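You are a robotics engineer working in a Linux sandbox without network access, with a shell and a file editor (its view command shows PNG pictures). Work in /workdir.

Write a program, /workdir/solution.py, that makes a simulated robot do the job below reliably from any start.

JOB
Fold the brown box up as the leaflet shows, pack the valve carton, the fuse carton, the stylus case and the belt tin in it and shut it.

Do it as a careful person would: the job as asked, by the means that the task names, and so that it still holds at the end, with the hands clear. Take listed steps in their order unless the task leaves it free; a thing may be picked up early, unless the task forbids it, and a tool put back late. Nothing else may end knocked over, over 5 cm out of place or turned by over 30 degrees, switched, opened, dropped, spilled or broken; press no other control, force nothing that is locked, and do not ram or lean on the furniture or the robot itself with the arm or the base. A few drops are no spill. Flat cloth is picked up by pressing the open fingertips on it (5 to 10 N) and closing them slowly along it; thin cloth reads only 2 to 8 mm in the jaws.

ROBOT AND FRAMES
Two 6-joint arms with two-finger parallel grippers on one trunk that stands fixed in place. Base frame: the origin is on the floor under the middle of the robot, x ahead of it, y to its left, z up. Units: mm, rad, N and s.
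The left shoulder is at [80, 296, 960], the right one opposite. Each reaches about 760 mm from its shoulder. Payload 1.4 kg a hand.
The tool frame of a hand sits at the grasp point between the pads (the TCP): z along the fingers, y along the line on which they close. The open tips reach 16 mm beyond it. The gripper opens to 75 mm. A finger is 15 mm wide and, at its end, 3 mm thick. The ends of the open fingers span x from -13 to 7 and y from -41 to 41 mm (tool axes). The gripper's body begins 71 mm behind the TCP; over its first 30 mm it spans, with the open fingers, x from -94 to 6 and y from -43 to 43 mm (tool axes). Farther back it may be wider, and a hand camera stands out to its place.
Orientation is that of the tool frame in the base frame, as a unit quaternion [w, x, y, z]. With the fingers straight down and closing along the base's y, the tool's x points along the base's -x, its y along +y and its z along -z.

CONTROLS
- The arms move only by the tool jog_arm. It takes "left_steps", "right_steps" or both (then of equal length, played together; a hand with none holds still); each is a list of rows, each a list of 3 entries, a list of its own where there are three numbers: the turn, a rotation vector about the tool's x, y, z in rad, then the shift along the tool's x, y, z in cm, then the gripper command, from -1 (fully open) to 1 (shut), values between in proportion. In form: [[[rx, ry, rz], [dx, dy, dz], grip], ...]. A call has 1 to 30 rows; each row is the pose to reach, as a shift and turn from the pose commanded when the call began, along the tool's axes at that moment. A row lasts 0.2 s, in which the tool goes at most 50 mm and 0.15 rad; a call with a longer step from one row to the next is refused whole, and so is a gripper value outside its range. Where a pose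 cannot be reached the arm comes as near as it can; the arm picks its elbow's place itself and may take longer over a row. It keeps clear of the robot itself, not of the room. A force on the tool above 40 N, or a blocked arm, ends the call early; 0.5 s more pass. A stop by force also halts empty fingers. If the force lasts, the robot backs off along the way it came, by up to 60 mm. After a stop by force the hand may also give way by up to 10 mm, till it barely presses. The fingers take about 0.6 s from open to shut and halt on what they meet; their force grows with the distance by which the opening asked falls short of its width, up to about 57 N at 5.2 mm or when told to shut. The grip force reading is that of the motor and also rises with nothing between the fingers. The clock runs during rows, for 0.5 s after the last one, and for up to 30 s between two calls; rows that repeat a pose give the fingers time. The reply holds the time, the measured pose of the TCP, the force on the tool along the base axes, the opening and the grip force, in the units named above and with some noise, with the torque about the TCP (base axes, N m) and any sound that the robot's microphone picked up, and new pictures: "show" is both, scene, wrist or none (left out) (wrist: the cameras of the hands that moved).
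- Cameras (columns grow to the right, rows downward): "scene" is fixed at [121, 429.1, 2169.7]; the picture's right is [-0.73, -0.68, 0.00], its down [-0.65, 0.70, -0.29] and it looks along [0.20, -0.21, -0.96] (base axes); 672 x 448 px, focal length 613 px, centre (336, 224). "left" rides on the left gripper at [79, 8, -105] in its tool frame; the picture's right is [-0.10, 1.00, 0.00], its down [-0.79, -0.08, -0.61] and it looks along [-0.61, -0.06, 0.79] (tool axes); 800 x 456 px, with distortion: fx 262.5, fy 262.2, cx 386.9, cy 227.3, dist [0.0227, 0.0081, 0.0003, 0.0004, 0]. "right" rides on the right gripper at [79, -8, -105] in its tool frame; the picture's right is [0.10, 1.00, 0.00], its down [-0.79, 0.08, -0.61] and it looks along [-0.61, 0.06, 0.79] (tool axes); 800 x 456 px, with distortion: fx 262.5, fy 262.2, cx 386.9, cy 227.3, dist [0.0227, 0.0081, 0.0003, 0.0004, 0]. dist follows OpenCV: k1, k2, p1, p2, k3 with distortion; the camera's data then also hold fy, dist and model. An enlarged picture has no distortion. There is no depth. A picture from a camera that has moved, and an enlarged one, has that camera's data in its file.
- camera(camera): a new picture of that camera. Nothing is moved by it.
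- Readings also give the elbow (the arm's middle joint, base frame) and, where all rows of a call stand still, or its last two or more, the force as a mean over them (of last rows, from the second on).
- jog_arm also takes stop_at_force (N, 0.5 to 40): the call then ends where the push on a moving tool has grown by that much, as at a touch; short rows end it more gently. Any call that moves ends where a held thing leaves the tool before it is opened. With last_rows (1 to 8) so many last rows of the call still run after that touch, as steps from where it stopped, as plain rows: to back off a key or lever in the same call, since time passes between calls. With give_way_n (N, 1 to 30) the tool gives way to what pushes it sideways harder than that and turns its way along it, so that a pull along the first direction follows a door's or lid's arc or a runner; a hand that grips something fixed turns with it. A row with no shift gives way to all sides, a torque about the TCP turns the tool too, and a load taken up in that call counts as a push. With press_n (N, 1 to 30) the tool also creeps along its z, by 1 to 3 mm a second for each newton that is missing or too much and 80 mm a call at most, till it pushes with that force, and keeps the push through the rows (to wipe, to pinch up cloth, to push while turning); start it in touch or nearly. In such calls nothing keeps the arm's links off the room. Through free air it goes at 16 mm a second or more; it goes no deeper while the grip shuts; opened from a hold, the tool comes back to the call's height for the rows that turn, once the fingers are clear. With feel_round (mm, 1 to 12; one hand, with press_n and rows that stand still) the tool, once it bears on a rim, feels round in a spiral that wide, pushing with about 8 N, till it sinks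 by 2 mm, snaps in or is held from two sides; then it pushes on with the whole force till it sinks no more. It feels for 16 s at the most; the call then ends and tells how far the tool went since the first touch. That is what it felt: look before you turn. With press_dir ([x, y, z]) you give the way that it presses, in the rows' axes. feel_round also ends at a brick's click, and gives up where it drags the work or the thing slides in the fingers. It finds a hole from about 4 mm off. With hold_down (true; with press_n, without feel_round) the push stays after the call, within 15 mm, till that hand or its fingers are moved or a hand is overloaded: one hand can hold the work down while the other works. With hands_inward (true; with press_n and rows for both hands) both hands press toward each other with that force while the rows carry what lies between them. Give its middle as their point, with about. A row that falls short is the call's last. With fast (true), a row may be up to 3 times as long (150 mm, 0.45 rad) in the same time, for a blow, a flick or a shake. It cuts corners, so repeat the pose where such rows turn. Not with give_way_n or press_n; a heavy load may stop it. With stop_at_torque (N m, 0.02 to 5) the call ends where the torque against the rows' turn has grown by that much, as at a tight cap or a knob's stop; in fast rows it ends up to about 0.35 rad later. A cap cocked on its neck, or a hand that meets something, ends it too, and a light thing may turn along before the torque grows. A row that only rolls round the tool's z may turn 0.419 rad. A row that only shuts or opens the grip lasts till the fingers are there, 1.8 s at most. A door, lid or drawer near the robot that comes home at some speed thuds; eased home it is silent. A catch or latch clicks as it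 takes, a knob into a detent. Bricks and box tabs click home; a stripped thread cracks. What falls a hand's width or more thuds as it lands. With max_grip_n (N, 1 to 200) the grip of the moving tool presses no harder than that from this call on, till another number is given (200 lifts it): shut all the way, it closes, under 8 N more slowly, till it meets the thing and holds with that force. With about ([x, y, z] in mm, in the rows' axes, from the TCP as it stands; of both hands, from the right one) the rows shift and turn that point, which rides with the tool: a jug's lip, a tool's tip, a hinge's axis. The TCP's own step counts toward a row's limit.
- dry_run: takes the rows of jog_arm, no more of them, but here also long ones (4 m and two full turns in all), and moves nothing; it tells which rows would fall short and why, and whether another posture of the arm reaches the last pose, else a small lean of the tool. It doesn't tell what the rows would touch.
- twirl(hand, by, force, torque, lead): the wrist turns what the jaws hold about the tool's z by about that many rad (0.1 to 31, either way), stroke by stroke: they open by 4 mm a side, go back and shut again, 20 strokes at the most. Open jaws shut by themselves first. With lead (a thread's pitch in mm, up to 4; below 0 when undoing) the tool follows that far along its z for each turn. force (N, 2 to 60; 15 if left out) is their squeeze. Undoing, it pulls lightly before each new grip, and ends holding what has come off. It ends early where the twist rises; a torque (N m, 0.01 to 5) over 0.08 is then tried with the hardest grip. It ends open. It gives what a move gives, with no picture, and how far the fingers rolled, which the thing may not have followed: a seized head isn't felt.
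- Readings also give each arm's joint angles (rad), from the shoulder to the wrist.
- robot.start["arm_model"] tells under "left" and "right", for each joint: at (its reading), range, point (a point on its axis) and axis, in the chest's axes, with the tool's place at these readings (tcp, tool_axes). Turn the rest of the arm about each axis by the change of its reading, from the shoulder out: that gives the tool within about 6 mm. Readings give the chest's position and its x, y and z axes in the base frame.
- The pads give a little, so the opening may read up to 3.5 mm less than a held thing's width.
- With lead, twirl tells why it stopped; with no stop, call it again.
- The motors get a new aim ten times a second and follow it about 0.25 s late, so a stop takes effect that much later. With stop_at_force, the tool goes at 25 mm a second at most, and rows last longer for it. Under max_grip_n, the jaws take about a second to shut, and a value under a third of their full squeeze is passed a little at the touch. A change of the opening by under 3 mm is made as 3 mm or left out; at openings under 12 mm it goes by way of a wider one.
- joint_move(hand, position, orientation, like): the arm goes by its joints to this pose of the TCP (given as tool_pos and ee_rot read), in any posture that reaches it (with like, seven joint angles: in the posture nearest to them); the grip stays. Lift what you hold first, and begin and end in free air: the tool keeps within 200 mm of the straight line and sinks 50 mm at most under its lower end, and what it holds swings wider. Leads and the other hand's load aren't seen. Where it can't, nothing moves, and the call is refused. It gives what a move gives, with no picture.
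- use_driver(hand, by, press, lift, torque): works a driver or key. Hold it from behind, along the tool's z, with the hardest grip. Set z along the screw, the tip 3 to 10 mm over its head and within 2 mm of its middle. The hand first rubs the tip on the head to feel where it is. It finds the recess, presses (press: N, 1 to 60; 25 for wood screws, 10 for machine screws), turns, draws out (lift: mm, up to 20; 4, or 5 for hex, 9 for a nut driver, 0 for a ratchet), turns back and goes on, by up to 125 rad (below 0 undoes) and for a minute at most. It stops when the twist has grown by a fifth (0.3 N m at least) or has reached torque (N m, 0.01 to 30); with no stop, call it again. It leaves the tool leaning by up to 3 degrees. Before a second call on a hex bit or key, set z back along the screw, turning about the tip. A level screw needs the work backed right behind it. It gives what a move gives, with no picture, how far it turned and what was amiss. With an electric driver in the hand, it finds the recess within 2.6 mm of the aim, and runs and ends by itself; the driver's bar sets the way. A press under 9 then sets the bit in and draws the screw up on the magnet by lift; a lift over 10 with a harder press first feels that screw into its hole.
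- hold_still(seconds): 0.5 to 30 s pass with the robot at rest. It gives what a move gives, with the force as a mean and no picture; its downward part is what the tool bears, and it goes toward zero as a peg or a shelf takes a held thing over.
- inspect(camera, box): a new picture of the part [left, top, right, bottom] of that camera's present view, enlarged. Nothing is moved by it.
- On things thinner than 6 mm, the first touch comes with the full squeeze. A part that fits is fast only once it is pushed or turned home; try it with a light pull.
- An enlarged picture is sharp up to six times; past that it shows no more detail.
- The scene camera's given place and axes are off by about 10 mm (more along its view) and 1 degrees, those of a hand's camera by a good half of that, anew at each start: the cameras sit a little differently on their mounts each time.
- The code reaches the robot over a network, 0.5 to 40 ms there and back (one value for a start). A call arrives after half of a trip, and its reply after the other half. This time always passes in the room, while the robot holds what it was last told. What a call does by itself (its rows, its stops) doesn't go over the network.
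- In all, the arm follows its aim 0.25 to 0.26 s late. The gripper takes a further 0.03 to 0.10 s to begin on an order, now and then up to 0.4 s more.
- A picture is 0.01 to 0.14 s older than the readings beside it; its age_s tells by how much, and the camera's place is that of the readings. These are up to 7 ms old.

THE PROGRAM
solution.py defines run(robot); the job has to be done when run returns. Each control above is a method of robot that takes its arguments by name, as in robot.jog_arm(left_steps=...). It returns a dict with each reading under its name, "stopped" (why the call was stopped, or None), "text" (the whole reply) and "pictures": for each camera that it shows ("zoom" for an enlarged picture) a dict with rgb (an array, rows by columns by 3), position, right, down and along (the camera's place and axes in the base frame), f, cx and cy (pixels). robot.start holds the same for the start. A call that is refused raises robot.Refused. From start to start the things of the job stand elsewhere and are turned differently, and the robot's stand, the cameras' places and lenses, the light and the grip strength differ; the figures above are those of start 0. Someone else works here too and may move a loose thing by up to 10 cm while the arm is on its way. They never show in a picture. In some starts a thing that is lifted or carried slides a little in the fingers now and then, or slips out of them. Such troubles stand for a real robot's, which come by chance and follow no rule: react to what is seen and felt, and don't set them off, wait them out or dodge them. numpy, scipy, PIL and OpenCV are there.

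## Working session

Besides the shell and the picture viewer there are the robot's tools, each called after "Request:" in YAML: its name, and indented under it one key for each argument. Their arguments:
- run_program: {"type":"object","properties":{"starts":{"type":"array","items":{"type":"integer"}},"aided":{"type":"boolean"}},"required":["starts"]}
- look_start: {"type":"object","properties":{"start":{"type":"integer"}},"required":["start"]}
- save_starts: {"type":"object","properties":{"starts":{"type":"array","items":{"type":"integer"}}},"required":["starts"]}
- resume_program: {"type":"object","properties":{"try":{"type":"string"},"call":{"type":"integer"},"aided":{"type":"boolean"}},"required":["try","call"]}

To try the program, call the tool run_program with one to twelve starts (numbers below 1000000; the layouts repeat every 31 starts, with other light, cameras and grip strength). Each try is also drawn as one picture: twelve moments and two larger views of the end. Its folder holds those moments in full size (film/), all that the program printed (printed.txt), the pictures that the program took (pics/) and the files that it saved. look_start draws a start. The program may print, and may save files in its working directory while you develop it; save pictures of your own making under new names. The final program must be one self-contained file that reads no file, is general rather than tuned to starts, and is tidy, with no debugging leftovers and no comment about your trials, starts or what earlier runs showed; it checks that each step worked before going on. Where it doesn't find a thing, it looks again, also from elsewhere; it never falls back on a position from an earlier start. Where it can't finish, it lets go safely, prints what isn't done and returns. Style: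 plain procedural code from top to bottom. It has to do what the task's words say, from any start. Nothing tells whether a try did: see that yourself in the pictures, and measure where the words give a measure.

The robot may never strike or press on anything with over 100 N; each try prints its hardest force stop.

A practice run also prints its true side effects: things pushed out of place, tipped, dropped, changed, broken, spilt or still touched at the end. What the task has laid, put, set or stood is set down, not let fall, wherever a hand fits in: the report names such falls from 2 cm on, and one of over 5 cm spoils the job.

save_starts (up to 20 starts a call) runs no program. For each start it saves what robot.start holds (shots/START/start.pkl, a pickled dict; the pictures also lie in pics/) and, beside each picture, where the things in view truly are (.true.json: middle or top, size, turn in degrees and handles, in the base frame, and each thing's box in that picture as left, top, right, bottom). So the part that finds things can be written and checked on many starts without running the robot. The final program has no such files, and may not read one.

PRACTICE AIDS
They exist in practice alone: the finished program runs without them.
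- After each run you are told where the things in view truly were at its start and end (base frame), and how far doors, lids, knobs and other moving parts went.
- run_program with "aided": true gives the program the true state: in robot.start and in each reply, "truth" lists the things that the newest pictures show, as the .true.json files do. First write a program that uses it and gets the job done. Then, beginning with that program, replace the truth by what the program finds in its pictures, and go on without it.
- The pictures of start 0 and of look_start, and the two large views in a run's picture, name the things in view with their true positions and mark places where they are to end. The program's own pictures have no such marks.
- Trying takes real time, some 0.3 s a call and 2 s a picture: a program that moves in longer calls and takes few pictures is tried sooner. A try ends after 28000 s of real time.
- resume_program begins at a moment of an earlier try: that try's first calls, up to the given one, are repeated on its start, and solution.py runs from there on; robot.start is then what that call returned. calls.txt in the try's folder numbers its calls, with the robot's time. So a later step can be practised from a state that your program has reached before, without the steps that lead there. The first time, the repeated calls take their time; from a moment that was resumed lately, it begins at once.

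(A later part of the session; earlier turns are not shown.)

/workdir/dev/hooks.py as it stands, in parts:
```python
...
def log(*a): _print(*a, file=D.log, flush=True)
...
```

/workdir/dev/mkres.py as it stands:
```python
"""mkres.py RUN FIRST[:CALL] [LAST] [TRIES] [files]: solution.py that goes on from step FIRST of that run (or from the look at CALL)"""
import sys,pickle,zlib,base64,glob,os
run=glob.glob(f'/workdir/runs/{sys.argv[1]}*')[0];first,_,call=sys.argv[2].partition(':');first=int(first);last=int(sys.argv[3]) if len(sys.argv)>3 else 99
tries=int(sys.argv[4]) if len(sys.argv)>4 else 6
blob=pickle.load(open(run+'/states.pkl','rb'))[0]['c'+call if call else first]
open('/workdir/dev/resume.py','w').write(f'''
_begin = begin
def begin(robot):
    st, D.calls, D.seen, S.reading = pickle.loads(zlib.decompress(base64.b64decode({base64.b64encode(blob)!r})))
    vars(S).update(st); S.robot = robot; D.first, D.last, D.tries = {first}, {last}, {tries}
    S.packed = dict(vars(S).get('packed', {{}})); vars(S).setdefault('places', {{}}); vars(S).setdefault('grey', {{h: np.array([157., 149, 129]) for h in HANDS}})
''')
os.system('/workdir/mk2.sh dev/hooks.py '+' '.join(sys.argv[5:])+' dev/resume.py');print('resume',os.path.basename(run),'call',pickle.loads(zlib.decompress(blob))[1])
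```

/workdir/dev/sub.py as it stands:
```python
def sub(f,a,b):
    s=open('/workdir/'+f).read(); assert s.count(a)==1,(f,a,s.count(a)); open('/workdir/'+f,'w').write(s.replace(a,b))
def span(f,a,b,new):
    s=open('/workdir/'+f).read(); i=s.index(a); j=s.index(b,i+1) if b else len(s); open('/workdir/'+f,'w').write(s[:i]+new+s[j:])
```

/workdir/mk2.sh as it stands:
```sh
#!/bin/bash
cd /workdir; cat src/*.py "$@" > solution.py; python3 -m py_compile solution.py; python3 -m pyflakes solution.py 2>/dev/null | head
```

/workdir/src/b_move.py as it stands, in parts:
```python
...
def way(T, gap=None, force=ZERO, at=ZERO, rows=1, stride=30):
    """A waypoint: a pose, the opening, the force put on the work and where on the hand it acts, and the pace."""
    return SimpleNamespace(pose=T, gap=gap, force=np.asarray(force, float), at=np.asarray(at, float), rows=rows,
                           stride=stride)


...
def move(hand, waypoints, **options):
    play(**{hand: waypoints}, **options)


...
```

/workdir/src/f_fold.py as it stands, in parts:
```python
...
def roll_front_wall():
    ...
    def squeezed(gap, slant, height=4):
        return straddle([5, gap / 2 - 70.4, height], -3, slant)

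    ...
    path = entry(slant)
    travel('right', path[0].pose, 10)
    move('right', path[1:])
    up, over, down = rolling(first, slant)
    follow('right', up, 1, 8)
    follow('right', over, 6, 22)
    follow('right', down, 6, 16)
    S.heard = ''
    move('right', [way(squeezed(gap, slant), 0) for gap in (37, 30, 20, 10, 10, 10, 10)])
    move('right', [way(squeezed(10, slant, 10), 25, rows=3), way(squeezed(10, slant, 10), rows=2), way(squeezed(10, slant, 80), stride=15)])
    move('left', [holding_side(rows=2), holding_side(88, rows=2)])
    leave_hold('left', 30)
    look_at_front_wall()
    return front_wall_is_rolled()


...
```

Request:
run_program:
  starts: [0,3,14,26,7,9,21,23]
  aided: true

```text
start 0: the program ran to its end; ended at 2069 s after 772 calls; force stops 0; side effects: none; picture: runs/081_start0/film.png
truly, at the start (base frame, mm): brown box middle [520.0, 294.0, 741.0], turned 29.0 degrees; valve carton middle [431.0, -20.0, 762.0], turned -90.0 degrees; brown box inside top [519.0, 296.0, 743.0], turned 29.0 degrees; fuse carton middle [498.0, -52.0, 762.0], turned -105.0 degrees; stylus case middle [571.0, -24.0, 760.0], turned -84.0 degrees; belt tin middle [642.0, -62.0, 759.0], turned -96.0 degrees; brown box left side middle [414.0, 236.0, 741.0], turned to 0.0 degrees (shut 90.0, open 0.0); brown box left back ear middle [369.0, 317.0, 741.0], turned to 0.0 degrees (shut 90.0, open 0.0); brown box left front ear middle [460.0, 153.0, 741.0], turned to -0.0 degrees (shut 90.0, open 0.0); brown box back wall middle [474.0, 376.0, 741.0], turned to -0.0 degrees (shut 90.0, open 0.0); brown box left lid wing middle [334.0, 402.0, 741.0], turned to 0.0 degrees (shut 90.0, open 0.0); brown box front wall middle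 [565.0, 212.0, 741.0], turned to -0.0 degrees (shut 90.0, open 0.0); brown box wall top middle [578.0, 188.0, 741.0], turned to -0.0 degrees (shut 90.0, open 0.0); brown box inner wall middle [591.0, 165.0, 741.0], turned to -0.0 degrees (shut 90.0, open 0.0); brown box lid middle [432.0, 453.0, 741.0], turned to -0.0 degrees (shut 90.0, open 0.0); brown box right side middle [625.0, 352.0, 741.0], turned to 0.0 degrees (shut 90.0, open 0.0)
truly, at the end (base frame, mm): brown box middle [439.0, 158.0, 741.0], turned -16.0 degrees; brown box inside top [439.0, 160.0, 743.0], turned -16.0 degrees; brown box left lid wing middle [352.0, 188.0, 768.0], turned to 92.3 degrees (shut 90.0, open 0.0); brown box left side middle [346.0, 184.0, 766.0], turned to 91.2 degrees (shut 90.0, open 0.0); brown box back wall middle [458.0, 226.0, 766.0], turned to 87.5 degrees (shut 90.0, open 0.0); brown box lid middle [441.0, 165.0, 786.0], turned to 95.2 degrees (shut 90.0, open 0.0); brown box wall top middle [421.0, 95.0, 790.0], turned to 88.4 degrees (shut 90.0, open 0.0); brown box lid flap middle [423.0, 102.0, 764.0], turned to 83.0 degrees (shut 90.0, open 0.0); brown box inner wall middle [422.0, 98.0, 766.0], turned to 91.9 degrees (shut 90.0, open 0.0); brown box front wall middle [420.0, 92.0, 766.0], turned to 89.5 degrees (shut 90.0, open 0.0); brown box right side middle [532.0, 132.0, 766.0], turned to 89.7 degrees (shut 90.0, open 0.0); putty tin middle [620.0, -275.0, 757.0], turned -100.0 degrees
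truly, parts that move: brown box left side turns from 90 (shut) to 0 (open) degrees: 0 at the start, 0 to 136.4 on the way, 91.2 at the end; brown box left back ear turns from 90 (shut) to 0 (open) degrees: 0 at the start, -2.2 to 140.5 on the way, 89.5 at the end; brown box left front ear turns from 90 (shut) to 0 (open) degrees: -0 at the start, -2.1 to 139 on the way, 89.6 at the end; brown box back wall turns from 90 (shut) to 0 (open) degrees: -0 at the start, -0.7 to 90.5 on the way, 87.5 at the end; brown box left lid wing turns from 90 (shut) to 0 (open) degrees: 0 at the start, 0 to 168.1 on the way, 92.3 at the end; brown box front wall turns from 90 (shut) to 0 (open) degrees: -0 at the start, -2.7 to 91.3 on the way, 89.5 at the end; brown box wall top turns from 90 (shut) to 0 (open) degrees: -0 at the start, -0.1 to 96.6 on the way, 88.4 at the end; brown box inner wall turns from 90 (shut) to 0 (open) degrees: -0 at the start, -0 to 109.1 on the way, 91.9 at the end
While trying to find the box and measure the arms: the right camera saw the flat box too seldom
While trying to find the box and measure the arms: the right camera saw the flat box too seldom
While trying to find the box and measure the arms: the right camera saw the flat box too seldom
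While trying to find the box and measure the arms: the right camera saw the flat box too seldom
While trying to shut the lid: the box is out of reach
While trying to shut the lid: the box was not made out
While trying to shut the lid: the box is out of reach
0:210 1:33 2:26 3:59 4:32 5:49 6:4 7:37 8:54 9:28 10:32 11:44 12:34 13:18 14:12 15:99 real 2574s cpu 480s

start 3: the program ran to its end; ended at 1310 s after 588 calls; force stops 1, the hardest at 40 N; side effects: none; picture: runs/081_start3/film.png
truly, at the start (base frame, mm): brown box middle [390.0, 222.0, 741.0], turned -18.0 degrees; valve carton middle [357.0, -269.0, 762.0], turned 7.0 degrees; brown box inside top [391.0, 223.0, 743.0], turned -18.0 degrees; fuse carton middle [381.0, -198.0, 762.0], turned -8.0 degrees; stylus case middle [345.0, -129.0, 760.0], turned 13.0 degrees; belt tin middle [374.0, -53.0, 759.0], turned 1.0 degrees; brown box inner wall middle [345.0, 81.0, 741.0], turned to -0.0 degrees (shut 90.0, open 0.0); brown box wall top middle [353.0, 107.0, 741.0], turned to -0.0 degrees (shut 90.0, open 0.0); brown box front wall middle [362.0, 133.0, 741.0], turned to -0.0 degrees (shut 90.0, open 0.0); order board middle [365.0, -153.0, 745.0], turned 1.0 degrees; brown box left front ear middle [247.0, 169.0, 741.0], turned to -0.0 degrees (shut 90.0, open 0.0); brown box right front ear middle [476.0, 94.0, 741.0], turned to -0.0 degrees (shut 90.0, open 0.0); brown box left side middle [276.0, 259.0, 741.0], turned to 0.0 degrees (shut 90.0, open 0.0); brown box right side middle [505.0, 185.0, 741.0], turned to 0.0 degrees (shut 90.0, open 0.0); putty tin middle [520.0, -325.0, 757.0], turned -100.0 degrees; brown box back wall middle [419.0, 311.0, 741.0],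 turned to -0.0 degrees (shut 90.0, open 0.0)
truly, at the end (base frame, mm): brown box middle [336.0, 101.0, 741.0], turned 4.0 degrees; valve carton middle [357.0, -269.0, 762.0], turned 7.0 degrees; brown box inside top [336.0, 103.0, 743.0], turned 4.0 degrees; fuse carton middle [381.0, -198.0, 762.0], turned -8.0 degrees; stylus case middle [345.0, -129.0, 760.0], turned 13.0 degrees; belt tin middle [374.0, -53.0, 759.0], turned 1.0 degrees; brown box lid flap middle [323.0, 290.0, 881.0], turned to 53.6 degrees (shut 90.0, open 0.0); brown box left lid wing middle [236.0, 235.0, 828.0], turned to 91.9 degrees (shut 90.0, open 0.0); brown box lid middle [326.0, 253.0, 814.0], turned to 20.1 degrees (shut 90.0, open 0.0); brown box right lid wing middle [417.0, 248.0, 828.0], turned to 94.1 degrees (shut 90.0, open 0.0); brown box left back ear middle [262.0, 165.0, 766.0], turned to 82.7 degrees (shut 90.0, open 0.0); brown box back wall middle [330.0, 191.0, 753.0], turned to 29.4 degrees (shut 90.0, open 0.0); brown box right back ear middle [402.0, 175.0, 766.0], turned to 82.5 degrees (shut 90.0, open 0.0); order board middle [365.0, -153.0, 745.0], turned 1.0 degrees; brown box left side middle [240.0, 94.0, 766.0], turned to 88.9 degrees (shut 90.0, open 0.0); putty tin middle [520.0, -325.0, 757.0], turned -100.0 degrees
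truly, parts that move: brown box inner wall turns from 90 (shut) to 0 (open) degrees: -0 at the start, -0 to 111 on the way, 97.3 at the end; brown box wall top turns from 90 (shut) to 0 (open) degrees: -0 at the start, -0.2 to 97.7 on the way, 81.7 at the end; brown box front wall turns from 90 (shut) to 0 (open) degrees: -0 at the start, -2.8 to 91.3 on the way, 89.5 at the end; brown box left front ear turns from 90 (shut) to 0 (open) degrees: -0 at the start, -1.9 to 139.5 on the way, 89.6 at the end; brown box right front ear turns from 90 (shut) to 0 (open) degrees: -0 at the start, -3.8 to 140.2 on the way, 89.6 at the end; brown box left side turns from 90 (shut) to 0 (open) degrees: 0 at the start, 0 to 136.1 on the way, 88.9 at the end; brown box right side turns from 90 (shut) to 0 (open) degrees: 0 at the start, 0 to 138.1 on the way, 88.8 at the end; brown box back wall turns from 90 (shut) to 0 (open) degrees: -0 at the start, -0.6 to 85.5 on the way, 29.4 at the end
While trying to fold the left side up: a move ended early: stopped in row 2 (left hand): the force on the tool passed its limit at 40 N (the readings are from after the stop); the commanded pose is now the measured one
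While trying to pack the valve carton: the valve carton was not where it had been seen
While trying to pack the valve carton: the valve carton was not where it had been seen
While trying to pack the valve carton: the valve carton was not where it had been seen
While trying to pack the valve carton: the valve carton was not where it had been seen
While trying to pack the valve carton: the valve carton was not where it had been seen
While trying to pack the valve carton: the valve carton was not where it had been seen
Not done: pack the valve carton; pack the fuse carton; pack the stylus case; pack the belt tin; shut the lid.
0:37 1:49 2:37 3:59 4:31 5:48 6:4 7:37 8:48 9:26 10:23 11:183 FAILED real 1754s cpu 170s

start 14: the program ran to its end; ended at 753 s after 309 calls; force stops 0; side effects: none; picture: runs/081_start14/film.png
truly, at the start (base frame, mm): brown box middle [387.0, 265.0, 741.0], turned -10.0 degrees; valve carton middle [322.0, -25.0, 762.0], turned -101.0 degrees; brown box inside top [387.0, 267.0, 743.0], turned -10.0 degrees; fuse carton middle [382.0, -69.0, 762.0], turned -116.0 degrees; stylus case middle [459.0, -56.0, 760.0], turned -95.0 degrees; belt tin middle [522.0, -106.0, 759.0], turned -107.0 degrees; brown box left side middle [268.0, 286.0, 741.0], turned to 0.0 degrees (shut 90.0, open 0.0); brown box left front ear middle [251.0, 193.0, 741.0], turned to -0.0 degrees (shut 90.0, open 0.0); brown box front wall middle [370.0, 173.0, 741.0], turned to -0.0 degrees (shut 90.0, open 0.0); brown box wall top middle [365.0, 146.0, 741.0], turned to -0.0 degrees (shut 90.0, open 0.0); brown box inner wall middle [361.0, 120.0, 741.0], turned to -0.0 degrees (shut 90.0, open 0.0); brown box left back ear middle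 [285.0, 378.0, 741.0], turned to 0.0 degrees (shut 90.0, open 0.0); brown box back wall middle [404.0, 357.0, 741.0], turned to -0.0 degrees (shut 90.0, open 0.0); putty tin middle [520.0, -275.0, 757.0], turned -100.0 degrees; brown box right side middle [506.0, 243.0, 741.0], turned to 0.0 degrees (shut 90.0, open 0.0); brown box right front ear middle [489.0, 150.0, 741.0], turned to -0.0 degrees (shut 90.0, open 0.0)
truly, at the end (base frame, mm): brown box middle [389.0, 267.0, 742.0], turned -9.0 degrees; valve carton middle [322.0, -25.0, 762.0], turned -101.0 degrees; brown box inside top [389.0, 269.0, 743.0], turned -9.0 degrees; fuse carton middle [382.0, -69.0, 762.0], turned -116.0 degrees; stylus case middle [459.0, -56.0, 760.0], turned -95.0 degrees; belt tin middle [522.0, -106.0, 759.0], turned -107.0 degrees; brown box left back ear middle [326.0, 350.0, 771.0], turned to 77.5 degrees (shut 90.0, open 0.0); brown box left side middle [288.0, 284.0, 765.0], turned to 77.6 degrees (shut 90.0, open 0.0); brown box left lid wing middle [310.0, 467.0, 742.0], turned to 1.1 degrees (shut 90.0, open 0.0); brown box left front ear middle [304.0, 208.0, 771.0], turned to 76.2 degrees (shut 90.0, open 0.0); brown box back wall middle [404.0, 359.0, 742.0], turned to -0.1 degrees (shut 90.0, open 0.0); brown box lid middle [418.0, 446.0, 742.0], turned to 0.1 degrees (shut 90.0, open 0.0); brown box inner wall middle [373.0, 174.0, 784.0], turned to 61.3 degrees (shut 90.0, open 0.0); brown box right back ear middle [476.0, 325.0, 771.0], turned to 78.1 degrees (shut 90.0, open 0.0); brown box front wall middle [374.0, 178.0, 752.0], turned to 26.8 degrees (shut 90.0, open 0.0); brown box wall top middle [370.0, 156.0, 767.0], turned to 54.3 degrees (shut 90.0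, open 0.0)
truly, parts that move: brown box left side turns from 90 (shut) to 0 (open) degrees: 0 at the start, 0 to 137 on the way, 77.6 at the end; brown box left front ear turns from 90 (shut) to 0 (open) degrees: -0 at the start, -2.7 to 140.6 on the way, 76.2 at the end; brown box front wall turns from 90 (shut) to 0 (open) degrees: -0 at the start, -4.1 to 91.3 on the way, 26.8 at the end; brown box wall top turns from 90 (shut) to 0 (open) degrees: -0 at the start, -0.2 to 97.8 on the way, 54.3 at the end; brown box inner wall turns from 90 (shut) to 0 (open) degrees: -0 at the start, -0 to 109.8 on the way, 61.3 at the end; brown box left back ear turns from 90 (shut) to 0 (open) degrees: 0 at the start, -2.7 to 139 on the way, 77.5 at the end; brown box back wall turns from 90 (shut) to 0 (open) degrees: -0 at the start, -1 to 1.1 on the way, -0.1 at the end; brown box right side turns from 90 (shut) to 0 (open) degrees: 0 at the start, 0 to 135.2 on the way, 76.4 at the end
Not done: lock the tabs; fold the left wing; fold the right wing; fold the lid's flap; raise the back wall; pack the valve carton; pack the fuse carton; pack the stylus case; pack the belt tin; shut the lid.
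0:37 1:36 2:35 3:59 4:29 5:48 6:59 FAILED real 1034s cpu 77s

start 26: the program ran to its end; ended at 1227 s after 510 calls; force stops 1, the hardest at 40 N; side effects: none; picture: runs/081_start26/film.png
truly, at the start (base frame, mm): brown box middle [357.0, 230.0, 741.0], turned -8.0 degrees; valve carton middle [281.0, -64.0, 762.0], turned -83.0 degrees; brown box inside top [357.0, 232.0, 743.0], turned -8.0 degrees; fuse carton middle [351.0, -88.0, 762.0], turned -98.0 degrees; stylus case middle [420.0, -52.0, 760.0], turned -77.0 degrees; belt tin middle [496.0, -81.0, 759.0], turned -89.0 degrees; order board middle [396.0, -72.0, 745.0], turned -89.0 degrees; brown box inner wall middle [336.0, 84.0, 741.0], turned to -0.0 degrees (shut 90.0, open 0.0); brown box wall top middle [340.0, 110.0, 741.0], turned to -0.0 degrees (shut 90.0, open 0.0); brown box left side middle [237.0, 247.0, 741.0], turned to 0.0 degrees (shut 90.0, open 0.0); brown box front wall middle [344.0, 138.0, 741.0], turned to -0.0 degrees (shut 90.0, open 0.0); brown box back wall middle [370.0, 322.0, 741.0], turned to -0.0 degrees (shut 90.0, open 0.0); brown box left front ear middle [224.0, 153.0, 741.0], turned to -0.0 degrees (shut 90.0, open 0.0); brown box left back ear middle [250.0, 339.0, 741.0], turned to 0.0 degrees (shut 90.0, open 0.0); brown box right front ear middle [463.0, 119.0, 741.0], turned to -0.0 degrees (shut 90.0, open 0.0); brown box right side middle [476.0, 213.0, 741.0], turned to 0.0 degrees (shut 90.0, open 0.0)
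truly, at the end (base frame, mm): brown box middle [374.0, 123.0, 741.0], turned -11.0 degrees; brown box inside top [374.0, 124.0, 743.0], turned -11.0 degrees; brown box back wall middle [387.0, 191.0, 766.0], turned to 88.0 degrees (shut 90.0, open 0.0); brown box left lid wing middle [287.0, 145.0, 768.0], turned to 99.5 degrees (shut 90.0, open 0.0); brown box left side middle [279.0, 142.0, 766.0], turned to 89.7 degrees (shut 90.0, open 0.0); putty tin middle [470.0, -325.0, 757.0], turned -100.0 degrees; brown box lid middle [375.0, 129.0, 786.0], turned to 94.9 degrees (shut 90.0, open 0.0); brown box left front ear middle [295.0, 71.0, 766.0], turned to 89.6 degrees (shut 90.0, open 0.0); brown box wall top middle [361.0, 58.0, 790.0], turned to 79.4 degrees (shut 90.0, open 0.0); brown box lid flap middle [362.0, 66.0, 763.0], turned to 84.9 degrees (shut 90.0, open 0.0); brown box inner wall middle [361.0, 62.0, 767.0], turned to 99.6 degrees (shut 90.0, open 0.0); record brush middle [565.0, -325.0, 759.0], turned -8.0 degrees; brown box front wall middle [360.0, 55.0, 766.0], turned to 89.5 degrees (shut 90.0, open 0.0); brown box right side middle [468.0, 104.0, 766.0], turned to 89.7 degrees (shut 90.0, open 0.0); order board middle [396.0, -72.0, 745.0], turned -89.0 degrees; wooden case middle [575.0, -490.0, 755.0], turned -90.0 degrees
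truly, parts that move: brown box inner wall turns from 90 (shut) to 0 (open) degrees: -0 at the start, -0 to 106 on the way, 99.6 at the end; brown box wall top turns from 90 (shut) to 0 (open) degrees: -0 at the start, -0.2 to 98.2 on the way, 79.4 at the end; brown box left side turns from 90 (shut) to 0 (open) degrees: 0 at the start, 0 to 136.2 on the way, 89.7 at the end; brown box front wall turns from 90 (shut) to 0 (open) degrees: -0 at the start, -3.8 to 91.4 on the way, 89.5 at the end; brown box back wall turns from 90 (shut) to 0 (open) degrees: -0 at the start, -0.8 to 90.6 on the way, 88 at the end; brown box left front ear turns from 90 (shut) to 0 (open) degrees: -0 at the start, -2 to 139.6 on the way, 89.6 at the end; brown box left back ear turns from 90 (shut) to 0 (open) degrees: 0 at the start, -2 to 140.3 on the way, 89.4 at the end; brown box right front ear turns from 90 (shut) to 0 (open) degrees: -0 at the start, -2 to 140.1 on the way, 89.6 at the end
While trying to raise the back wall: a move ended early: stopped in row 4 (left hand): the force on the tool passed its limit at 40 N (the readings are from after the stop); the commanded pose is now the measured one
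0:37 1:46 2:42 3:59 4:32 5:48 6:4 7:68 8:53 9:22 10:24 11:23 12:12 13:12 14:12 15:15 real 1613s cpu 139s

start 7: the program ran to its end; ended at 1178 s after 467 calls; force stops 0; side effects: none; picture: runs/081_start7/film.png
truly, at the start (base frame, mm): brown box middle [497.0, 162.0, 741.0], turned 1.0 degrees; valve carton middle [595.0, -106.0, 762.0], turned 97.0 degrees; brown box inside top [497.0, 164.0, 743.0], turned 1.0 degrees; fuse carton middle [525.0, -82.0, 762.0], turned 82.0 degrees; stylus case middle [455.0, -118.0, 760.0], turned 103.0 degrees; belt tin middle [380.0, -89.0, 759.0], turned 91.0 degrees; brown box left side middle [377.0, 159.0, 741.0], turned to 0.0 degrees (shut 90.0, open 0.0); brown box left back ear middle [375.0, 251.0, 741.0], turned to 0.0 degrees (shut 90.0, open 0.0); brown box left front ear middle [379.0, 64.0, 741.0], turned to -0.0 degrees (shut 90.0, open 0.0); order board middle [480.0, -97.0, 745.0], turned 91.0 degrees; brown box back wall middle [495.0, 255.0, 741.0], turned to -0.0 degrees (shut 90.0, open 0.0); brown box front wall middle [500.0, 69.0, 741.0], turned to -0.0 degrees (shut 90.0, open 0.0); brown box left lid wing middle [383.0, 343.0, 741.0], turned to 0.0 degrees (shut 90.0, open 0.0); brown box wall top middle [500.0, 41.0, 741.0], turned to -0.0 degrees (shut 90.0, open 0.0); brown box inner wall middle [501.0, 14.0, 741.0], turned to 0.0 degrees (shut 90.0, open 0.0); brown box lid middle [493.0, 343.0, 741.0], turned to -0.0 degrees (shut 90.0, open 0.0)
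truly, at the end (base frame, mm): brown box middle [391.0, 107.0, 741.0], turned 3.0 degrees; brown box inside top [391.0, 109.0, 743.0], turned 3.0 degrees; brown box left back ear middle [317.0, 169.0, 766.0], turned to 89.4 degrees (shut 90.0, open 0.0); brown box back wall middle [387.0, 177.0, 766.0], turned to 87.5 degrees (shut 90.0, open 0.0); brown box left lid wing middle [300.0, 107.0, 770.0], turned to 93.6 degrees (shut 90.0, open 0.0); brown box left side middle [294.0, 102.0, 766.0], turned to 89.7 degrees (shut 90.0, open 0.0); brown box lid middle [390.0, 114.0, 788.0], turned to 94.1 degrees (shut 90.0, open 0.0); putty tin middle [570.0, -325.0, 757.0], turned -100.0 degrees; brown box left front ear middle [327.0, 38.0, 766.0], turned to 89.6 degrees (shut 90.0, open 0.0); brown box wall top middle [395.0, 41.0, 790.0], turned to 84.6 degrees (shut 90.0, open 0.0); brown box right side middle [487.0, 113.0, 766.0], turned to 89.7 degrees (shut 90.0, open 0.0); brown box lid flap middle [394.0, 50.0, 766.0], turned to 85.6 degrees (shut 90.0, open 0.0); brown box inner wall middle [394.0, 45.0, 767.0], turned to 94.5 degrees (shut 90.0, open 0.0); brown box front wall middle [395.0, 38.0, 766.0], turned to 89.4 degrees (shut 90.0, open 0.0); order board middle [480.0, -97.0, 745.0], turned 91.0 degrees
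truly, parts that move: brown box left side turns from 90 (shut) to 0 (open) degrees: 0 at the start, 0 to 135.8 on the way, 89.7 at the end; brown box left back ear turns from 90 (shut) to 0 (open) degrees: 0 at the start, -1.6 to 140 on the way, 89.4 at the end; brown box left front ear turns from 90 (shut) to 0 (open) degrees: -0 at the start, -1.6 to 139.5 on the way, 89.6 at the end; brown box back wall turns from 90 (shut) to 0 (open) degrees: -0 at the start, -0.6 to 90.5 on the way, 87.5 at the end; brown box front wall turns from 90 (shut) to 0 (open) degrees: -0 at the start, -3.6 to 91.3 on the way, 89.4 at the end; brown box left lid wing turns from 90 (shut) to 0 (open) degrees: 0 at the start, 0 to 171.2 on the way, 93.6 at the end; brown box wall top turns from 90 (shut) to 0 (open) degrees: -0 at the start, -0.2 to 97.8 on the way, 84.6 at the end; brown box inner wall turns from 90 (shut) to 0 (open) degrees: 0 at the start, 0 to 106.8 on the way, 94.5 at the end
0:37 1:34 2:42 3:59 4:33 5:48 6:4 7:37 8:54 9:26 10:23 11:14 12:12 13:13 14:13 15:17 real 1564s cpu 150s

start 9: the program ran to its end; ended at 1243 s after 526 calls; force stops 0; side effects: none; picture: runs/081_start9/film.png
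truly, at the start (base frame, mm): brown box middle [482.0, 141.0, 741.0], turned -2.0 degrees; valve carton middle [364.0, -198.0, 762.0], turned -78.0 degrees; brown box inside top [482.0, 143.0, 743.0], turned -2.0 degrees; fuse carton middle [436.0, -216.0, 762.0], turned -93.0 degrees; stylus case middle [502.0, -175.0, 760.0], turned -72.0 degrees; belt tin middle [580.0, -197.0, 759.0], turned -84.0 degrees; brown box left side middle [362.0, 145.0, 741.0], turned to 0.0 degrees (shut 90.0, open 0.0); brown box left front ear middle [359.0, 50.0, 741.0], turned to -0.0 degrees (shut 90.0, open 0.0); brown box left back ear middle [365.0, 238.0, 741.0], turned to 0.0 degrees (shut 90.0, open 0.0); brown box front wall middle [479.0, 48.0, 741.0], turned to -0.0 degrees (shut 90.0, open 0.0); brown box wall top middle [478.0, 21.0, 741.0], turned to -0.0 degrees (shut 90.0, open 0.0); brown box inner wall middle [478.0, -6.0, 741.0], turned to -0.0 degrees (shut 90.0, open 0.0); brown box back wall middle [485.0, 235.0, 741.0], turned to -0.0 degrees (shut 90.0, open 0.0); brown box left lid wing middle [378.0, 329.0, 741.0], turned to 0.0 degrees (shut 90.0, open 0.0); brown box lid middle [488.0, 323.0, 741.0], turned to -0.0 degrees (shut 90.0, open 0.0); brown box right side middle [603.0, 138.0, 741.0], turned to 0.0 degrees (shut 90.0, open 0.0)
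truly, at the end (base frame, mm): brown box middle [374.0, 141.0, 741.0], turned -10.0 degrees; brown box inside top [374.0, 143.0, 743.0], turned -10.0 degrees; brown box left back ear middle [317.0, 219.0, 766.0], turned to 89.4 degrees (shut 90.0, open 0.0); brown box left lid wing middle [285.0, 162.0, 769.0], turned to 93.2 degrees (shut 90.0, open 0.0); brown box left side middle [279.0, 159.0, 766.0], turned to 89.7 degrees (shut 90.0, open 0.0); brown box back wall middle [387.0, 210.0, 766.0], turned to 87.5 degrees (shut 90.0, open 0.0); brown box lid middle [375.0, 148.0, 787.0], turned to 95.0 degrees (shut 90.0, open 0.0); brown box left front ear middle [296.0, 88.0, 766.0], turned to 89.6 degrees (shut 90.0, open 0.0); order board middle [479.0, -197.0, 745.0], turned -84.0 degrees; brown box wall top middle [362.0, 76.0, 790.0], turned to 82.6 degrees (shut 90.0, open 0.0); brown box lid flap middle [363.0, 84.0, 764.0], turned to 84.7 degrees (shut 90.0, open 0.0); brown box inner wall middle [363.0, 80.0, 767.0], turned to 96.5 degrees (shut 90.0, open 0.0); brown box front wall middle [361.0, 73.0, 766.0], turned to 89.4 degrees (shut 90.0, open 0.0); putty tin middle [570.0, -425.0, 757.0], turned -100.0 degrees; brown box right side middle [469.0, 123.0, 766.0], turned to 89.7 degrees (shut 90.0, open 0.0)
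truly, parts that move: brown box left side turns from 90 (shut) to 0 (open) degrees: 0 at the start, 0 to 136.3 on the way, 89.7 at the end; brown box left front ear turns from 90 (shut) to 0 (open) degrees: -0 at the start, -2.1 to 140 on the way, 89.6 at the end; brown box left back ear turns from 90 (shut) to 0 (open) degrees: 0 at the start, -2.1 to 138.8 on the way, 89.4 at the end; brown box front wall turns from 90 (shut) to 0 (open) degrees: -0 at the start, -5.8 to 91.4 on the way, 89.4 at the end; brown box wall top turns from 90 (shut) to 0 (open) degrees: -0 at the start, -0.1 to 97.2 on the way, 82.6 at the end; brown box inner wall turns from 90 (shut) to 0 (open) degrees: -0 at the start, -0 to 109.8 on the way, 96.5 at the end; brown box back wall turns from 90 (shut) to 0 (open) degrees: -0 at the start, -0.7 to 90.5 on the way, 87.5 at the end; brown box left lid wing turns from 90 (shut) to 0 (open) degrees: 0 at the start, 0 to 170.1 on the way, 93.2 at the end
While trying to fold the ears in: the left hand did not get hold of the right back ear
While trying to fold the lid's flap: the left hand did not get hold of the lid flap
0:37 1:27 2:26 3:75 4:25 5:96 6:4 7:37 8:53 9:53 10:23 11:14 12:14 13:13 14:13 15:15 real 1600s cpu 114s

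start 21: the program ran to its end; ended at 1193 s after 485 calls; force stops 0; side effects: none; picture: runs/081_start21/film.png
truly, at the start (base frame, mm): brown box middle [483.0, 174.0, 741.0], turned 13.0 degrees; valve carton middle [644.0, -190.0, 762.0], turned 106.0 degrees; brown box inside top [482.0, 176.0, 743.0], turned 13.0 degrees; fuse carton middle [571.0, -177.0, 762.0], turned 90.0 degrees; stylus case middle [508.0, -223.0, 760.0], turned 112.0 degrees; belt tin middle [429.0, -206.0, 759.0], turned 99.0 degrees; brown box left side middle [365.0, 147.0, 741.0], turned to -0.0 degrees (shut 90.0, open 0.0); brown box left front ear middle [387.0, 54.0, 741.0], turned to -0.0 degrees (shut 90.0, open 0.0); brown box left back ear middle [344.0, 237.0, 741.0], turned to 0.0 degrees (shut 90.0, open 0.0); brown box front wall middle [504.0, 84.0, 741.0], turned to -0.0 degrees (shut 90.0, open 0.0); brown box wall top middle [510.0, 57.0, 741.0], turned to -0.0 degrees (shut 90.0, open 0.0); brown box back wall middle [461.0, 265.0, 741.0], turned to -0.0 degrees (shut 90.0, open 0.0); brown box inner wall middle [516.0, 31.0, 741.0], turned to -0.0 degrees (shut 90.0, open 0.0); brown box left lid wing middle [333.0, 329.0, 741.0], turned to 0.0 degrees (shut 90.0, open 0.0); brown box lid middle [441.0, 351.0, 741.0], turned to -0.0 degrees (shut 90.0, open 0.0); brown box right side middle [600.0, 202.0, 741.0], turned to 0.0 degrees (shut 90.0, open 0.0)
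truly, at the end (base frame, mm): brown box middle [438.0, 4.0, 741.0], turned -11.0 degrees; brown box left back ear middle [383.0, 82.0, 766.0], turned to 89.4 degrees (shut 90.0, open 0.0); brown box wall top middle [425.0, -61.0, 790.0], turned to 83.1 degrees (shut 90.0, open 0.0); order board middle [529.0, -199.0, 745.0], turned 99.0 degrees; brown box front wall middle [425.0, -64.0, 766.0], turned to 89.4 degrees (shut 90.0, open 0.0); brown box inner wall middle [426.0, -57.0, 767.0], turned to 96.0 degrees (shut 90.0, open 0.0); brown box lid flap middle [427.0, -53.0, 768.0], turned to 86.1 degrees (shut 90.0, open 0.0); brown box left lid wing middle [349.0, 26.0, 770.0], turned to 90.8 degrees (shut 90.0, open 0.0); brown box back wall middle [452.0, 73.0, 766.0], turned to 87.4 degrees (shut 90.0, open 0.0); brown box left side middle [343.0, 23.0, 766.0], turned to 89.7 degrees (shut 90.0, open 0.0); putty tin middle [620.0, -375.0, 757.0], turned -100.0 degrees
truly, parts that move: brown box left side turns from 90 (shut) to 0 (open) degrees: -0 at the start, -0 to 136.2 on the way, 89.7 at the end; brown box left front ear turns from 90 (shut) to 0 (open) degrees: -0 at the start, -2 to 140.4 on the way, 89.6 at the end; brown box left back ear turns from 90 (shut) to 0 (open) degrees: 0 at the start, -2 to 140.2 on the way, 89.4 at the end; brown box front wall turns from 90 (shut) to 0 (open) degrees: -0 at the start, -5.8 to 91.3 on the way, 89.4 at the end; brown box wall top turns from 90 (shut) to 0 (open) degrees: -0 at the start, -0.1 to 96.3 on the way, 83.1 at the end; brown box back wall turns from 90 (shut) to 0 (open) degrees: -0 at the start, -0.7 to 90.5 on the way, 87.4 at the end; brown box inner wall turns from 90 (shut) to 0 (open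) degrees: -0 at the start, -0.1 to 107.7 on the way, 96 at the end; brown box left lid wing turns from 90 (shut) to 0 (open) degrees: 0 at the start, 0 to 166.9 on the way, 90.8 at the end
0:37 1:33 2:51 3:51 4:33 5:47 6:4 7:54 8:53 9:22 10:23 11:24 12:12 13:12 14:13 15:15 real 1642s cpu 127s

start 23: the program ran to its end; ended at 722 s after 318 calls; force stops 0; side effects: none; picture: runs/081_start23/film.png
truly, at the start (base frame, mm): brown box middle [438.0, 115.0, 741.0], turned 24.0 degrees; valve carton middle [326.0, -165.0, 762.0], turned -92.0 degrees; brown box inside top [438.0, 116.0, 743.0], turned 24.0 degrees; fuse carton middle [392.0, -200.0, 762.0], turned -107.0 degrees; stylus case middle [466.0, -175.0, 760.0], turned -86.0 degrees; belt tin middle [536.0, -215.0, 759.0], turned -98.0 degrees; brown box left back ear middle [291.0, 151.0, 741.0], turned to 0.0 degrees (shut 90.0, open 0.0); brown box left side middle [328.0, 66.0, 741.0], turned to 0.0 degrees (shut 90.0, open 0.0); brown box back wall middle [401.0, 200.0, 741.0], turned to -0.0 degrees (shut 90.0, open 0.0); brown box left lid wing middle [264.0, 240.0, 741.0], turned to 0.0 degrees (shut 90.0, open 0.0); brown box left front ear middle [366.0, -21.0, 741.0], turned to -0.0 degrees (shut 90.0, open 0.0); brown box lid middle [366.0, 281.0, 741.0], turned to 0.0 degrees (shut 90.0, open 0.0); brown box front wall middle [476.0, 29.0, 741.0], turned to -0.0 degrees (shut 90.0, open 0.0); brown box wall top middle [486.0, 4.0, 741.0], turned to -0.0 degrees (shut 90.0, open 0.0); brown box right back ear middle [512.0, 248.0, 741.0], turned to 0.0 degrees (shut 90.0, open 0.0); brown box inner wall middle [497.0, -21.0, 741.0], turned to -0.0 degrees (shut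 90.0, open 0.0)
truly, at the end (base frame, mm): brown box middle [406.0, 171.0, 742.0], turned -10.0 degrees; valve carton middle [326.0, -165.0, 762.0], turned -92.0 degrees; brown box inside top [406.0, 172.0, 743.0], turned -10.0 degrees; fuse carton middle [392.0, -200.0, 762.0], turned -107.0 degrees; stylus case middle [466.0, -175.0, 760.0], turned -86.0 degrees; belt tin middle [536.0, -215.0, 759.0], turned -98.0 degrees; brown box left back ear middle [336.0, 261.0, 774.0], turned to 65.4 degrees (shut 90.0, open 0.0); brown box left lid wing middle [330.0, 371.0, 742.0], turned to 1.3 degrees (shut 90.0, open 0.0); brown box left side middle [301.0, 189.0, 763.0], turned to 64.3 degrees (shut 90.0, open 0.0); brown box lid middle [438.0, 349.0, 742.0], turned to 0.0 degrees (shut 90.0, open 0.0); brown box back wall middle [422.0, 263.0, 742.0], turned to -0.2 degrees (shut 90.0, open 0.0); brown box lid flap middle [453.0, 431.0, 741.0], turned to -0.0 degrees (shut 90.0, open 0.0); brown box left front ear middle [311.0, 109.0, 775.0], turned to 66.8 degrees (shut 90.0, open 0.0); order board middle [439.0, -191.0, 745.0], turned -98.0 degrees; brown box right back ear middle [493.0, 228.0, 771.0], turned to 77.1 degrees (shut 90.0, open 0.0); putty tin middle [520.0, -475.0, 757.0], turned -100.0 degrees
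truly, parts that move: brown box left back ear turns from 90 (shut) to 0 (open) degrees: 0 at the start, -1.7 to 140.3 on the way, 65.4 at the end; brown box left side turns from 90 (shut) to 0 (open) degrees: 0 at the start, 0 to 135.8 on the way, 64.3 at the end; brown box back wall turns from 90 (shut) to 0 (open) degrees: -0 at the start, -1.3 to 6.4 on the way, -0.2 at the end; brown box left lid wing turns from 90 (shut) to 0 (open) degrees: 0 at the start, 0 to 3.4 on the way, 1.3 at the end; brown box left front ear turns from 90 (shut) to 0 (open) degrees: -0 at the start, -1.7 to 138.7 on the way, 66.8 at the end; brown box lid turns from 90 (shut) to 0 (open) degrees: 0 at the start, -0.5 to 0 on the way, 0 at the end; brown box front wall turns from 90 (shut) to 0 (open) degrees: -0 at the start, -3.6 to 91.4 on the way, 12.6 at the end; brown box wall top turns from 90 (shut) to 0 (open) degrees: -0 at the start, -0.1 to 93.4 on the way, 22.6 at the end
Not done: lock the tabs; fold the left wing; fold the right wing; fold the lid's flap; raise the back wall; pack the valve carton; pack the fuse carton; pack the stylus case; pack the belt tin; shut the lid.
0:37 1:27 2:26 3:59 4:24 5:90 6:49 FAILED real 1080s cpu 72s
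```

```bash
cd /workdir; cat > dev/st.sh <<'EOF'
#!/bin/bash
# st.sh RUNDIR-prefix from-step [to-step]: compact log
f=$(ls -d /workdir/runs/$1*| head -1)/log.txt
awk -v a=$2 -v b=${3:-$2} '/^==/{n=$2+0} n>=a&&n<=b' $f | grep -v "travel<look [^A-Z]*[LR] d[^]]*] F[^]]*] g[0-9./]*$\|travel<park\|snapshot<[a-z_]*$\|get_clear" | sed 's/<[a-z_]* / /; s/ F\[[^]]*\]//g; s/-0\([] ]\)/0\1/g; s/\(g[0-9]*\)\.[0-9]\/[01]\( \|$\)/\1 /g' | cut -c1-130
EOF
chmod +x dev/st.sh; dev/st.sh 081_start14 5 | tail -28; dev/st.sh 081_start14 6 | head -14
```

```text
#218 follow R d[0 -1 2] g50 WT11 IW7 LF91
#219 follow R d[0 -2 3] g50 WT15 IW10 LF100 RF95
#220 follow R d[0 0 3] g50 WT29 LF108 RF100
#221 follow R d[0 2 2] g50 WT45 RF105 RS73
#222 follow R d[0 2 2] g50 WT55 RF109 RS77
#223 follow R d[0 2 3] g50 WT63 RF111 RS80
#224 follow R d[0 3 2] g50 WT78 LF105 RS87
#225 follow R d[0 3 3] g50 WT85 LF101 RF108 RS90
#226 follow R d[0 5 5] g50 WT77 IW7 LF90 RF95 RS88
#227 follow R d[-1 2 0] g50 WT90 IW10 RS89
#228 follow R d[3 1 0] g50 WT95 IW17 RF94
#229 follow R d[2 3 5] g43 WT97
#230 follow R d[2 3 3] g43 IW22 RF92
#231 follow R d[1 1 1] g36 IW26
#232 follow R d[0 3 -7] g36 IW43 RF90
#233 follow R d[0 3 -12] g36 IW48
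#234 follow R d[0 4 -7] g36.7/2
#235 follow R d[1 4 -1] g36.7/2
#236 follow R d[0 4 2] g36.9/2
#237 roll_front_wall R d[2 2 2] g9.2/58 brown[353 218 743 -9 1] IW110 WT70
#238 roll_front_wall R d[1 -1 0] g25 brown[352 218 741 -9 0]
#239 roll_front_wall L d[-2 1 -1] g2.0/57 brown[350 219 742 -8 0]
#240 set_jaws L d[-2 1 0] g30 
#241 leave_hold L d[-1 3 2] g30 
   fit match 0.85 support 78 doubt 0.5 {}
   fit match 0.47 support 71 doubt 0.6 {'FW': (53, 2.9)}
   fit match 0.57 support 89 doubt 0.6 {'FW': (50, 3.6)}
   LOOK [349 218 -8] err [-1 -3 0] IW97/110 WT80/70
== 6 lock the tabs
   PLAN [349 218 -8] margin 26 worth 0 
#246 travel R d[-2 -1 -1] g0.0/44
#247 press_wall_top R d[-3 1 -1] g0.0/44 brown[350 221 741 -8 0] IW108
#248 press_wall_top R d[-4 -1 0] g0.0/44
#250 travel L d[-1 -1 -2] g32 
#251 take_hold L d[-2 0 -2] g32 
#252 set_jaws L d[-3 0 -3] g2.0/57 brown[346 223 742 -9 0]
#253 slide_to L d[1 -2 -1] g2.0/57 brown[382 221 742 -10 0]
#254 set_jaws L d[2 -1 -1] g29 
#255 leave_hold L d[1 -1 1] g29 
   fit match 0.90 support 96 doubt 0.5 {}
   LOOK [383 222 -10] err [1 -1 0] IW97/108 WT80/70
   PLAN [383 222 -10] margin 26 worth 0 
```

```bash
cd /workdir; dev/st.sh 081_start23 5 | grep -v "^#[0-9]* \(travel\|take_hold\|set_jaws\|leave_hold\)" | tail -82 | tr '\n' ';' | sed 's/follow R //g; s/  */ /g'
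```

```text
#180 d[1 3 4] g16 FW51;#181 d[0 -1 0] g23 FW54 LF86;#182 d[0 -3 -1] g30 FW62;#183 d[0 -4 -1] g37 FW72 LF88 RF83;#184 d[0 -2 0] g43 FW83 RF87 RS73;#185 d[0 -2 0] g50 WT4 FW90 LF90 RF91;#186 d[0 -1 0] g50 WT11 IW7 LF93 RF93;#187 d[-1 -3 1] g49 WT14 IW9 LF102;#188 d[-1 -1 1] g50 WT28 RF98 LF109;#189 d[-1 0 0] g50 WT42 RF102;#190 d[-1 0 1] g50 WT52 RF106 RS77;#191 d[-1 -1 1] g50 WT61 RF108 RS80;#192 d[-1 -1 1] g50 WT70 RS84;#193 d[-1 -1 4] g50 WT74 RS86;#194 d[-1 -1 4] g50 WT81 LF100 RS88;#195 d[-1 4 0] g50 WT83 IW11 RF97 LF94;#196 d[0 2 3] g50 ;#197 d[1 0 1] g50 WT89 IW22 RF94;#198 d[0 1 3] g43 WT91 IW30;#199 d[2 0 -2] g37 WT93 IW38 FW88 RF90 LF90;#200 d[1 0 -2] g37.1/2 IW43;#201 d[1 0 -10] g37.3/2 IW51;#202 d[0 1 -7] g37.3/2;#203 d[0 0 -2] g37.4/2;#204 d[0 0 1] g37.3/2;#205 roll_front_wall R d[2 -1 2] g8.6/55 FW90 IW110 WT70;#206 roll_front_wall R d[0 2 2] g24 brown[396 197 741 -5 0] IW56 WT52 FW52 LF86 RF81 RS82;#207 roll_front_wall L d[-1 0 -1] g2.2/54; fit match 0.85 support 70 doubt 0.7 {}; fit match 0.92 support 134 doubt 0.5 {'FW': (53, 1.1)}; fit match 0.63 support 92 doubt 0.6 {'FW': (50, 9.9)}; LOOK [393 193 -5] err [-4 -6 0] WT45/52; PLAN [393 193 -5] margin 26 worth -6 ;#216 roll_front_wall L d[-2 0 -3] g2.2/54 LS88 LF86;#218 roll_front_wall R d[0 0 0] g10 RS80;#219 d[-1 3 5] g16 ;#220 d[0 3 3] g23 ;#221 d[-1 1 1] g30 ;#222 d[0 1 2] g36 ;#223 d[0 0 0] g43 ;#224 d[-1 0 0] g50 ;#225 d[-6 9 4] g50 IW55 WT50 FW57 RF83;#226 d[-6 5 3] g50 ;#227 d[-6 1 1] g50 FW53 RF80;#228 d[-5 1 2] g50 FW55 RF83;#229 d[-5 1 4] g50 FW57 RF86;#230 d[-6 2 6] g50 FW60 RF90;#231 d[-6 4 9] g50 FW62 RF93;#232 d[-6 4 8] g50 ;#233 d[-6 4 8] g50 ;#234 d[-6 4 7] g50 ;#235 d[-7 4 9] g50 IW56;#236 d[-14 -23 -35] g50 FW22 WT53 LF79 RF79 RS78;#237 d[-13 -22 -31] g50 ;#238 d[-11 -18 -25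] g50.3/2 FW28;#239 d[-6 -15 -12] g50 WT51 FW48 LF85;#240 d[-3 -11 -10] g50 ;#241 d[-5 -10 -6] g45.2/16 IW74 FW54 WT32 RF83;#242 d[-4 -11 -7] g44.3/50 IW81 FW60 WT25 RF90;#243 d[-5 -16 0] g44.3/51 LF87;#244 d[-5 -16 5] g44.3/51;#245 d[-5 -16 10] g44.3/50;#246 d[-5 -16 10] g44.3/50;#247 d[-5 -16 10] g44.3/50;#248 d[-5 -17 9] g44.3/50;#249 d[-5 -17 14] g44.3/50;#250 d[-6 -18 13] g44.3/50;#251 d[-5 -26 7] g44.0/49 FW47 WT40 RF87 RS88;#252 d[-6 -26 9] g44.0/49;#253 d[-6 -26 8] g44.0/49;#254 d[-6 -26 8] g44.0/49;#255 d[-5 -27 7] g44.0/49;#256 roll_front_wall R d[-2 -11 13] g44.0/48 FW52 WT35 RF84 RS85;#257 roll_front_wall R d[-4 -12 -22] g43.4/46 brown[400 175 760 -5 9] IW76 WT8 FW73 LS91 LF89 BW6 RS77 LW3;#258 roll_front_wall L d[8 -12 6] g2.2/55 brown[404 179 763 -6 8] WT15 FW67 BW3; fit match 0.41 support 40 doubt 0.9 {}; fit match 0.22 support 35 doubt 0.7 {'FW': (47, 2.0)}; fit match 0.47 support 81 doubt 0.6 {'FW': (50, 3.0)}; fit match 0.79 support 81 doubt 0.7 {}; fit match 0.54 support 90 doubt 0.5 {'FW': (47, 2.6)}; fit match 0.59 support 100 doubt 0.4 {'FW': (37, 2.4)}; LOOK [407 162 -10] err [-4 -6 -1] LS89/64 LB81/65 LF93/78 RS84/77 RF90/79 IW101/58 FW87/37 WT83/30;
```

```bash
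cd /workdir; cat > /tmp/e.py <<'EOF'
exec(open('/workdir/dev/sub.py').read())
sub('src/f_fold.py',"""    move('right', [way(squeezed(gap, slant), 0) for gap in (37, 30, 20, 10, 10, 10, 10)])
""","""    for gap in (32, 27, 22, 18, 14):
        move('right', [way(squeezed(gap, slant), gap, rows=2)])
    for grip in (10, 16, 25):
        move('right', [way(squeezed(10, slant), 0, rows=3)], grip=grip)
""")
EOF
python3 /tmp/e.py; python3 dev/mkres.py 081_start14 5 6 1
```

```text
resume 081_start14 call 196
```

Request:
resume_program:
  try: "081_start14"
  call: 196
  aided: true

```text
start 14: the program ran to its end; ended at 769 s after 124 calls; force stops 0; side effects: none; picture: runs/082_start14/film.png
truly, at the start (base frame, mm): brown box middle [387.0, 265.0, 741.0], turned -10.0 degrees; valve carton middle [322.0, -25.0, 762.0], turned -101.0 degrees; brown box inside top [387.0, 267.0, 743.0], turned -10.0 degrees; fuse carton middle [382.0, -69.0, 762.0], turned -116.0 degrees; stylus case middle [459.0, -56.0, 760.0], turned -95.0 degrees; belt tin middle [522.0, -106.0, 759.0], turned -107.0 degrees; brown box left side middle [268.0, 286.0, 741.0], turned to 0.0 degrees (shut 90.0, open 0.0); brown box left front ear middle [251.0, 193.0, 741.0], turned to -0.0 degrees (shut 90.0, open 0.0); brown box front wall middle [370.0, 173.0, 741.0], turned to -0.0 degrees (shut 90.0, open 0.0); brown box wall top middle [365.0, 146.0, 741.0], turned to -0.0 degrees (shut 90.0, open 0.0); brown box inner wall middle [361.0, 120.0, 741.0], turned to -0.0 degrees (shut 90.0, open 0.0); brown box left back ear middle [285.0, 378.0, 741.0], turned to 0.0 degrees (shut 90.0, open 0.0); brown box back wall middle [404.0, 357.0, 741.0], turned to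 -0.0 degrees (shut 90.0, open 0.0); putty tin middle [520.0, -275.0, 757.0], turned -100.0 degrees; brown box right side middle [506.0, 243.0, 741.0], turned to 0.0 degrees (shut 90.0, open 0.0); brown box right front ear middle [489.0, 150.0, 741.0], turned to -0.0 degrees (shut 90.0, open 0.0)
truly, at the end (base frame, mm): brown box middle [389.0, 235.0, 742.0], turned -9.0 degrees; valve carton middle [322.0, -25.0, 762.0], turned -101.0 degrees; brown box inside top [389.0, 237.0, 743.0], turned -9.0 degrees; fuse carton middle [382.0, -69.0, 762.0], turned -116.0 degrees; stylus case middle [459.0, -56.0, 760.0], turned -95.0 degrees; belt tin middle [522.0, -106.0, 759.0], turned -107.0 degrees; brown box left back ear middle [327.0, 318.0, 769.0], turned to 77.6 degrees (shut 90.0, open 0.0); brown box left side middle [290.0, 251.0, 765.0], turned to 82.2 degrees (shut 90.0, open 0.0); brown box left lid wing middle [309.0, 435.0, 742.0], turned to 1.0 degrees (shut 90.0, open 0.0); brown box back wall middle [403.0, 327.0, 742.0], turned to -0.1 degrees (shut 90.0, open 0.0); brown box left front ear middle [308.0, 179.0, 769.0], turned to 83.6 degrees (shut 90.0, open 0.0); brown box lid middle [417.0, 414.0, 741.0], turned to 0.0 degrees (shut 90.0, open 0.0); brown box inner wall middle [376.0, 159.0, 792.0], turned to 59.9 degrees (shut 90.0, open 0.0); brown box right back ear middle [472.0, 294.0, 769.0], turned to 78.1 degrees (shut 90.0, open 0.0); brown box lid flap middle [431.0, 497.0, 741.0], turned to 0.0 degrees (shut 90.0, open 0.0); brown box wall top middle [373.0, 136.0, 781.0], turned to 52.3 degrees (shut 90.0, open 0.0)
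truly, parts that move: brown box left side turns from 90 (shut) to 0 (open) degrees: 0 at the start, 0 to 137 on the way, 82.2 at the end; brown box left front ear turns from 90 (shut) to 0 (open) degrees: -0 at the start, -2.7 to 140.6 on the way, 83.6 at the end; brown box front wall turns from 90 (shut) to 0 (open) degrees: -0 at the start, -4.1 to 91.3 on the way, 48.2 at the end; brown box wall top turns from 90 (shut) to 0 (open) degrees: -0 at the start, -0.2 to 97.7 on the way, 52.3 at the end; brown box inner wall turns from 90 (shut) to 0 (open) degrees: -0 at the start, -0 to 108.2 on the way, 59.9 at the end; brown box left back ear turns from 90 (shut) to 0 (open) degrees: 0 at the start, -2.7 to 139 on the way, 77.6 at the end; brown box back wall turns from 90 (shut) to 0 (open) degrees: -0 at the start, -1 to 1.1 on the way, -0.1 at the end; brown box right side turns from 90 (shut) to 0 (open) degrees: 0 at the start, 0 to 135.2 on the way, 82.3 at the end
Not done: lock the tabs; fold the left wing; fold the right wing; fold the lid's flap; raise the back wall; pack the valve carton; pack the fuse carton; pack the stylus case; pack the belt tin; shut the lid.
5:58 6:60 FAILED real 845s cpu 21s
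```

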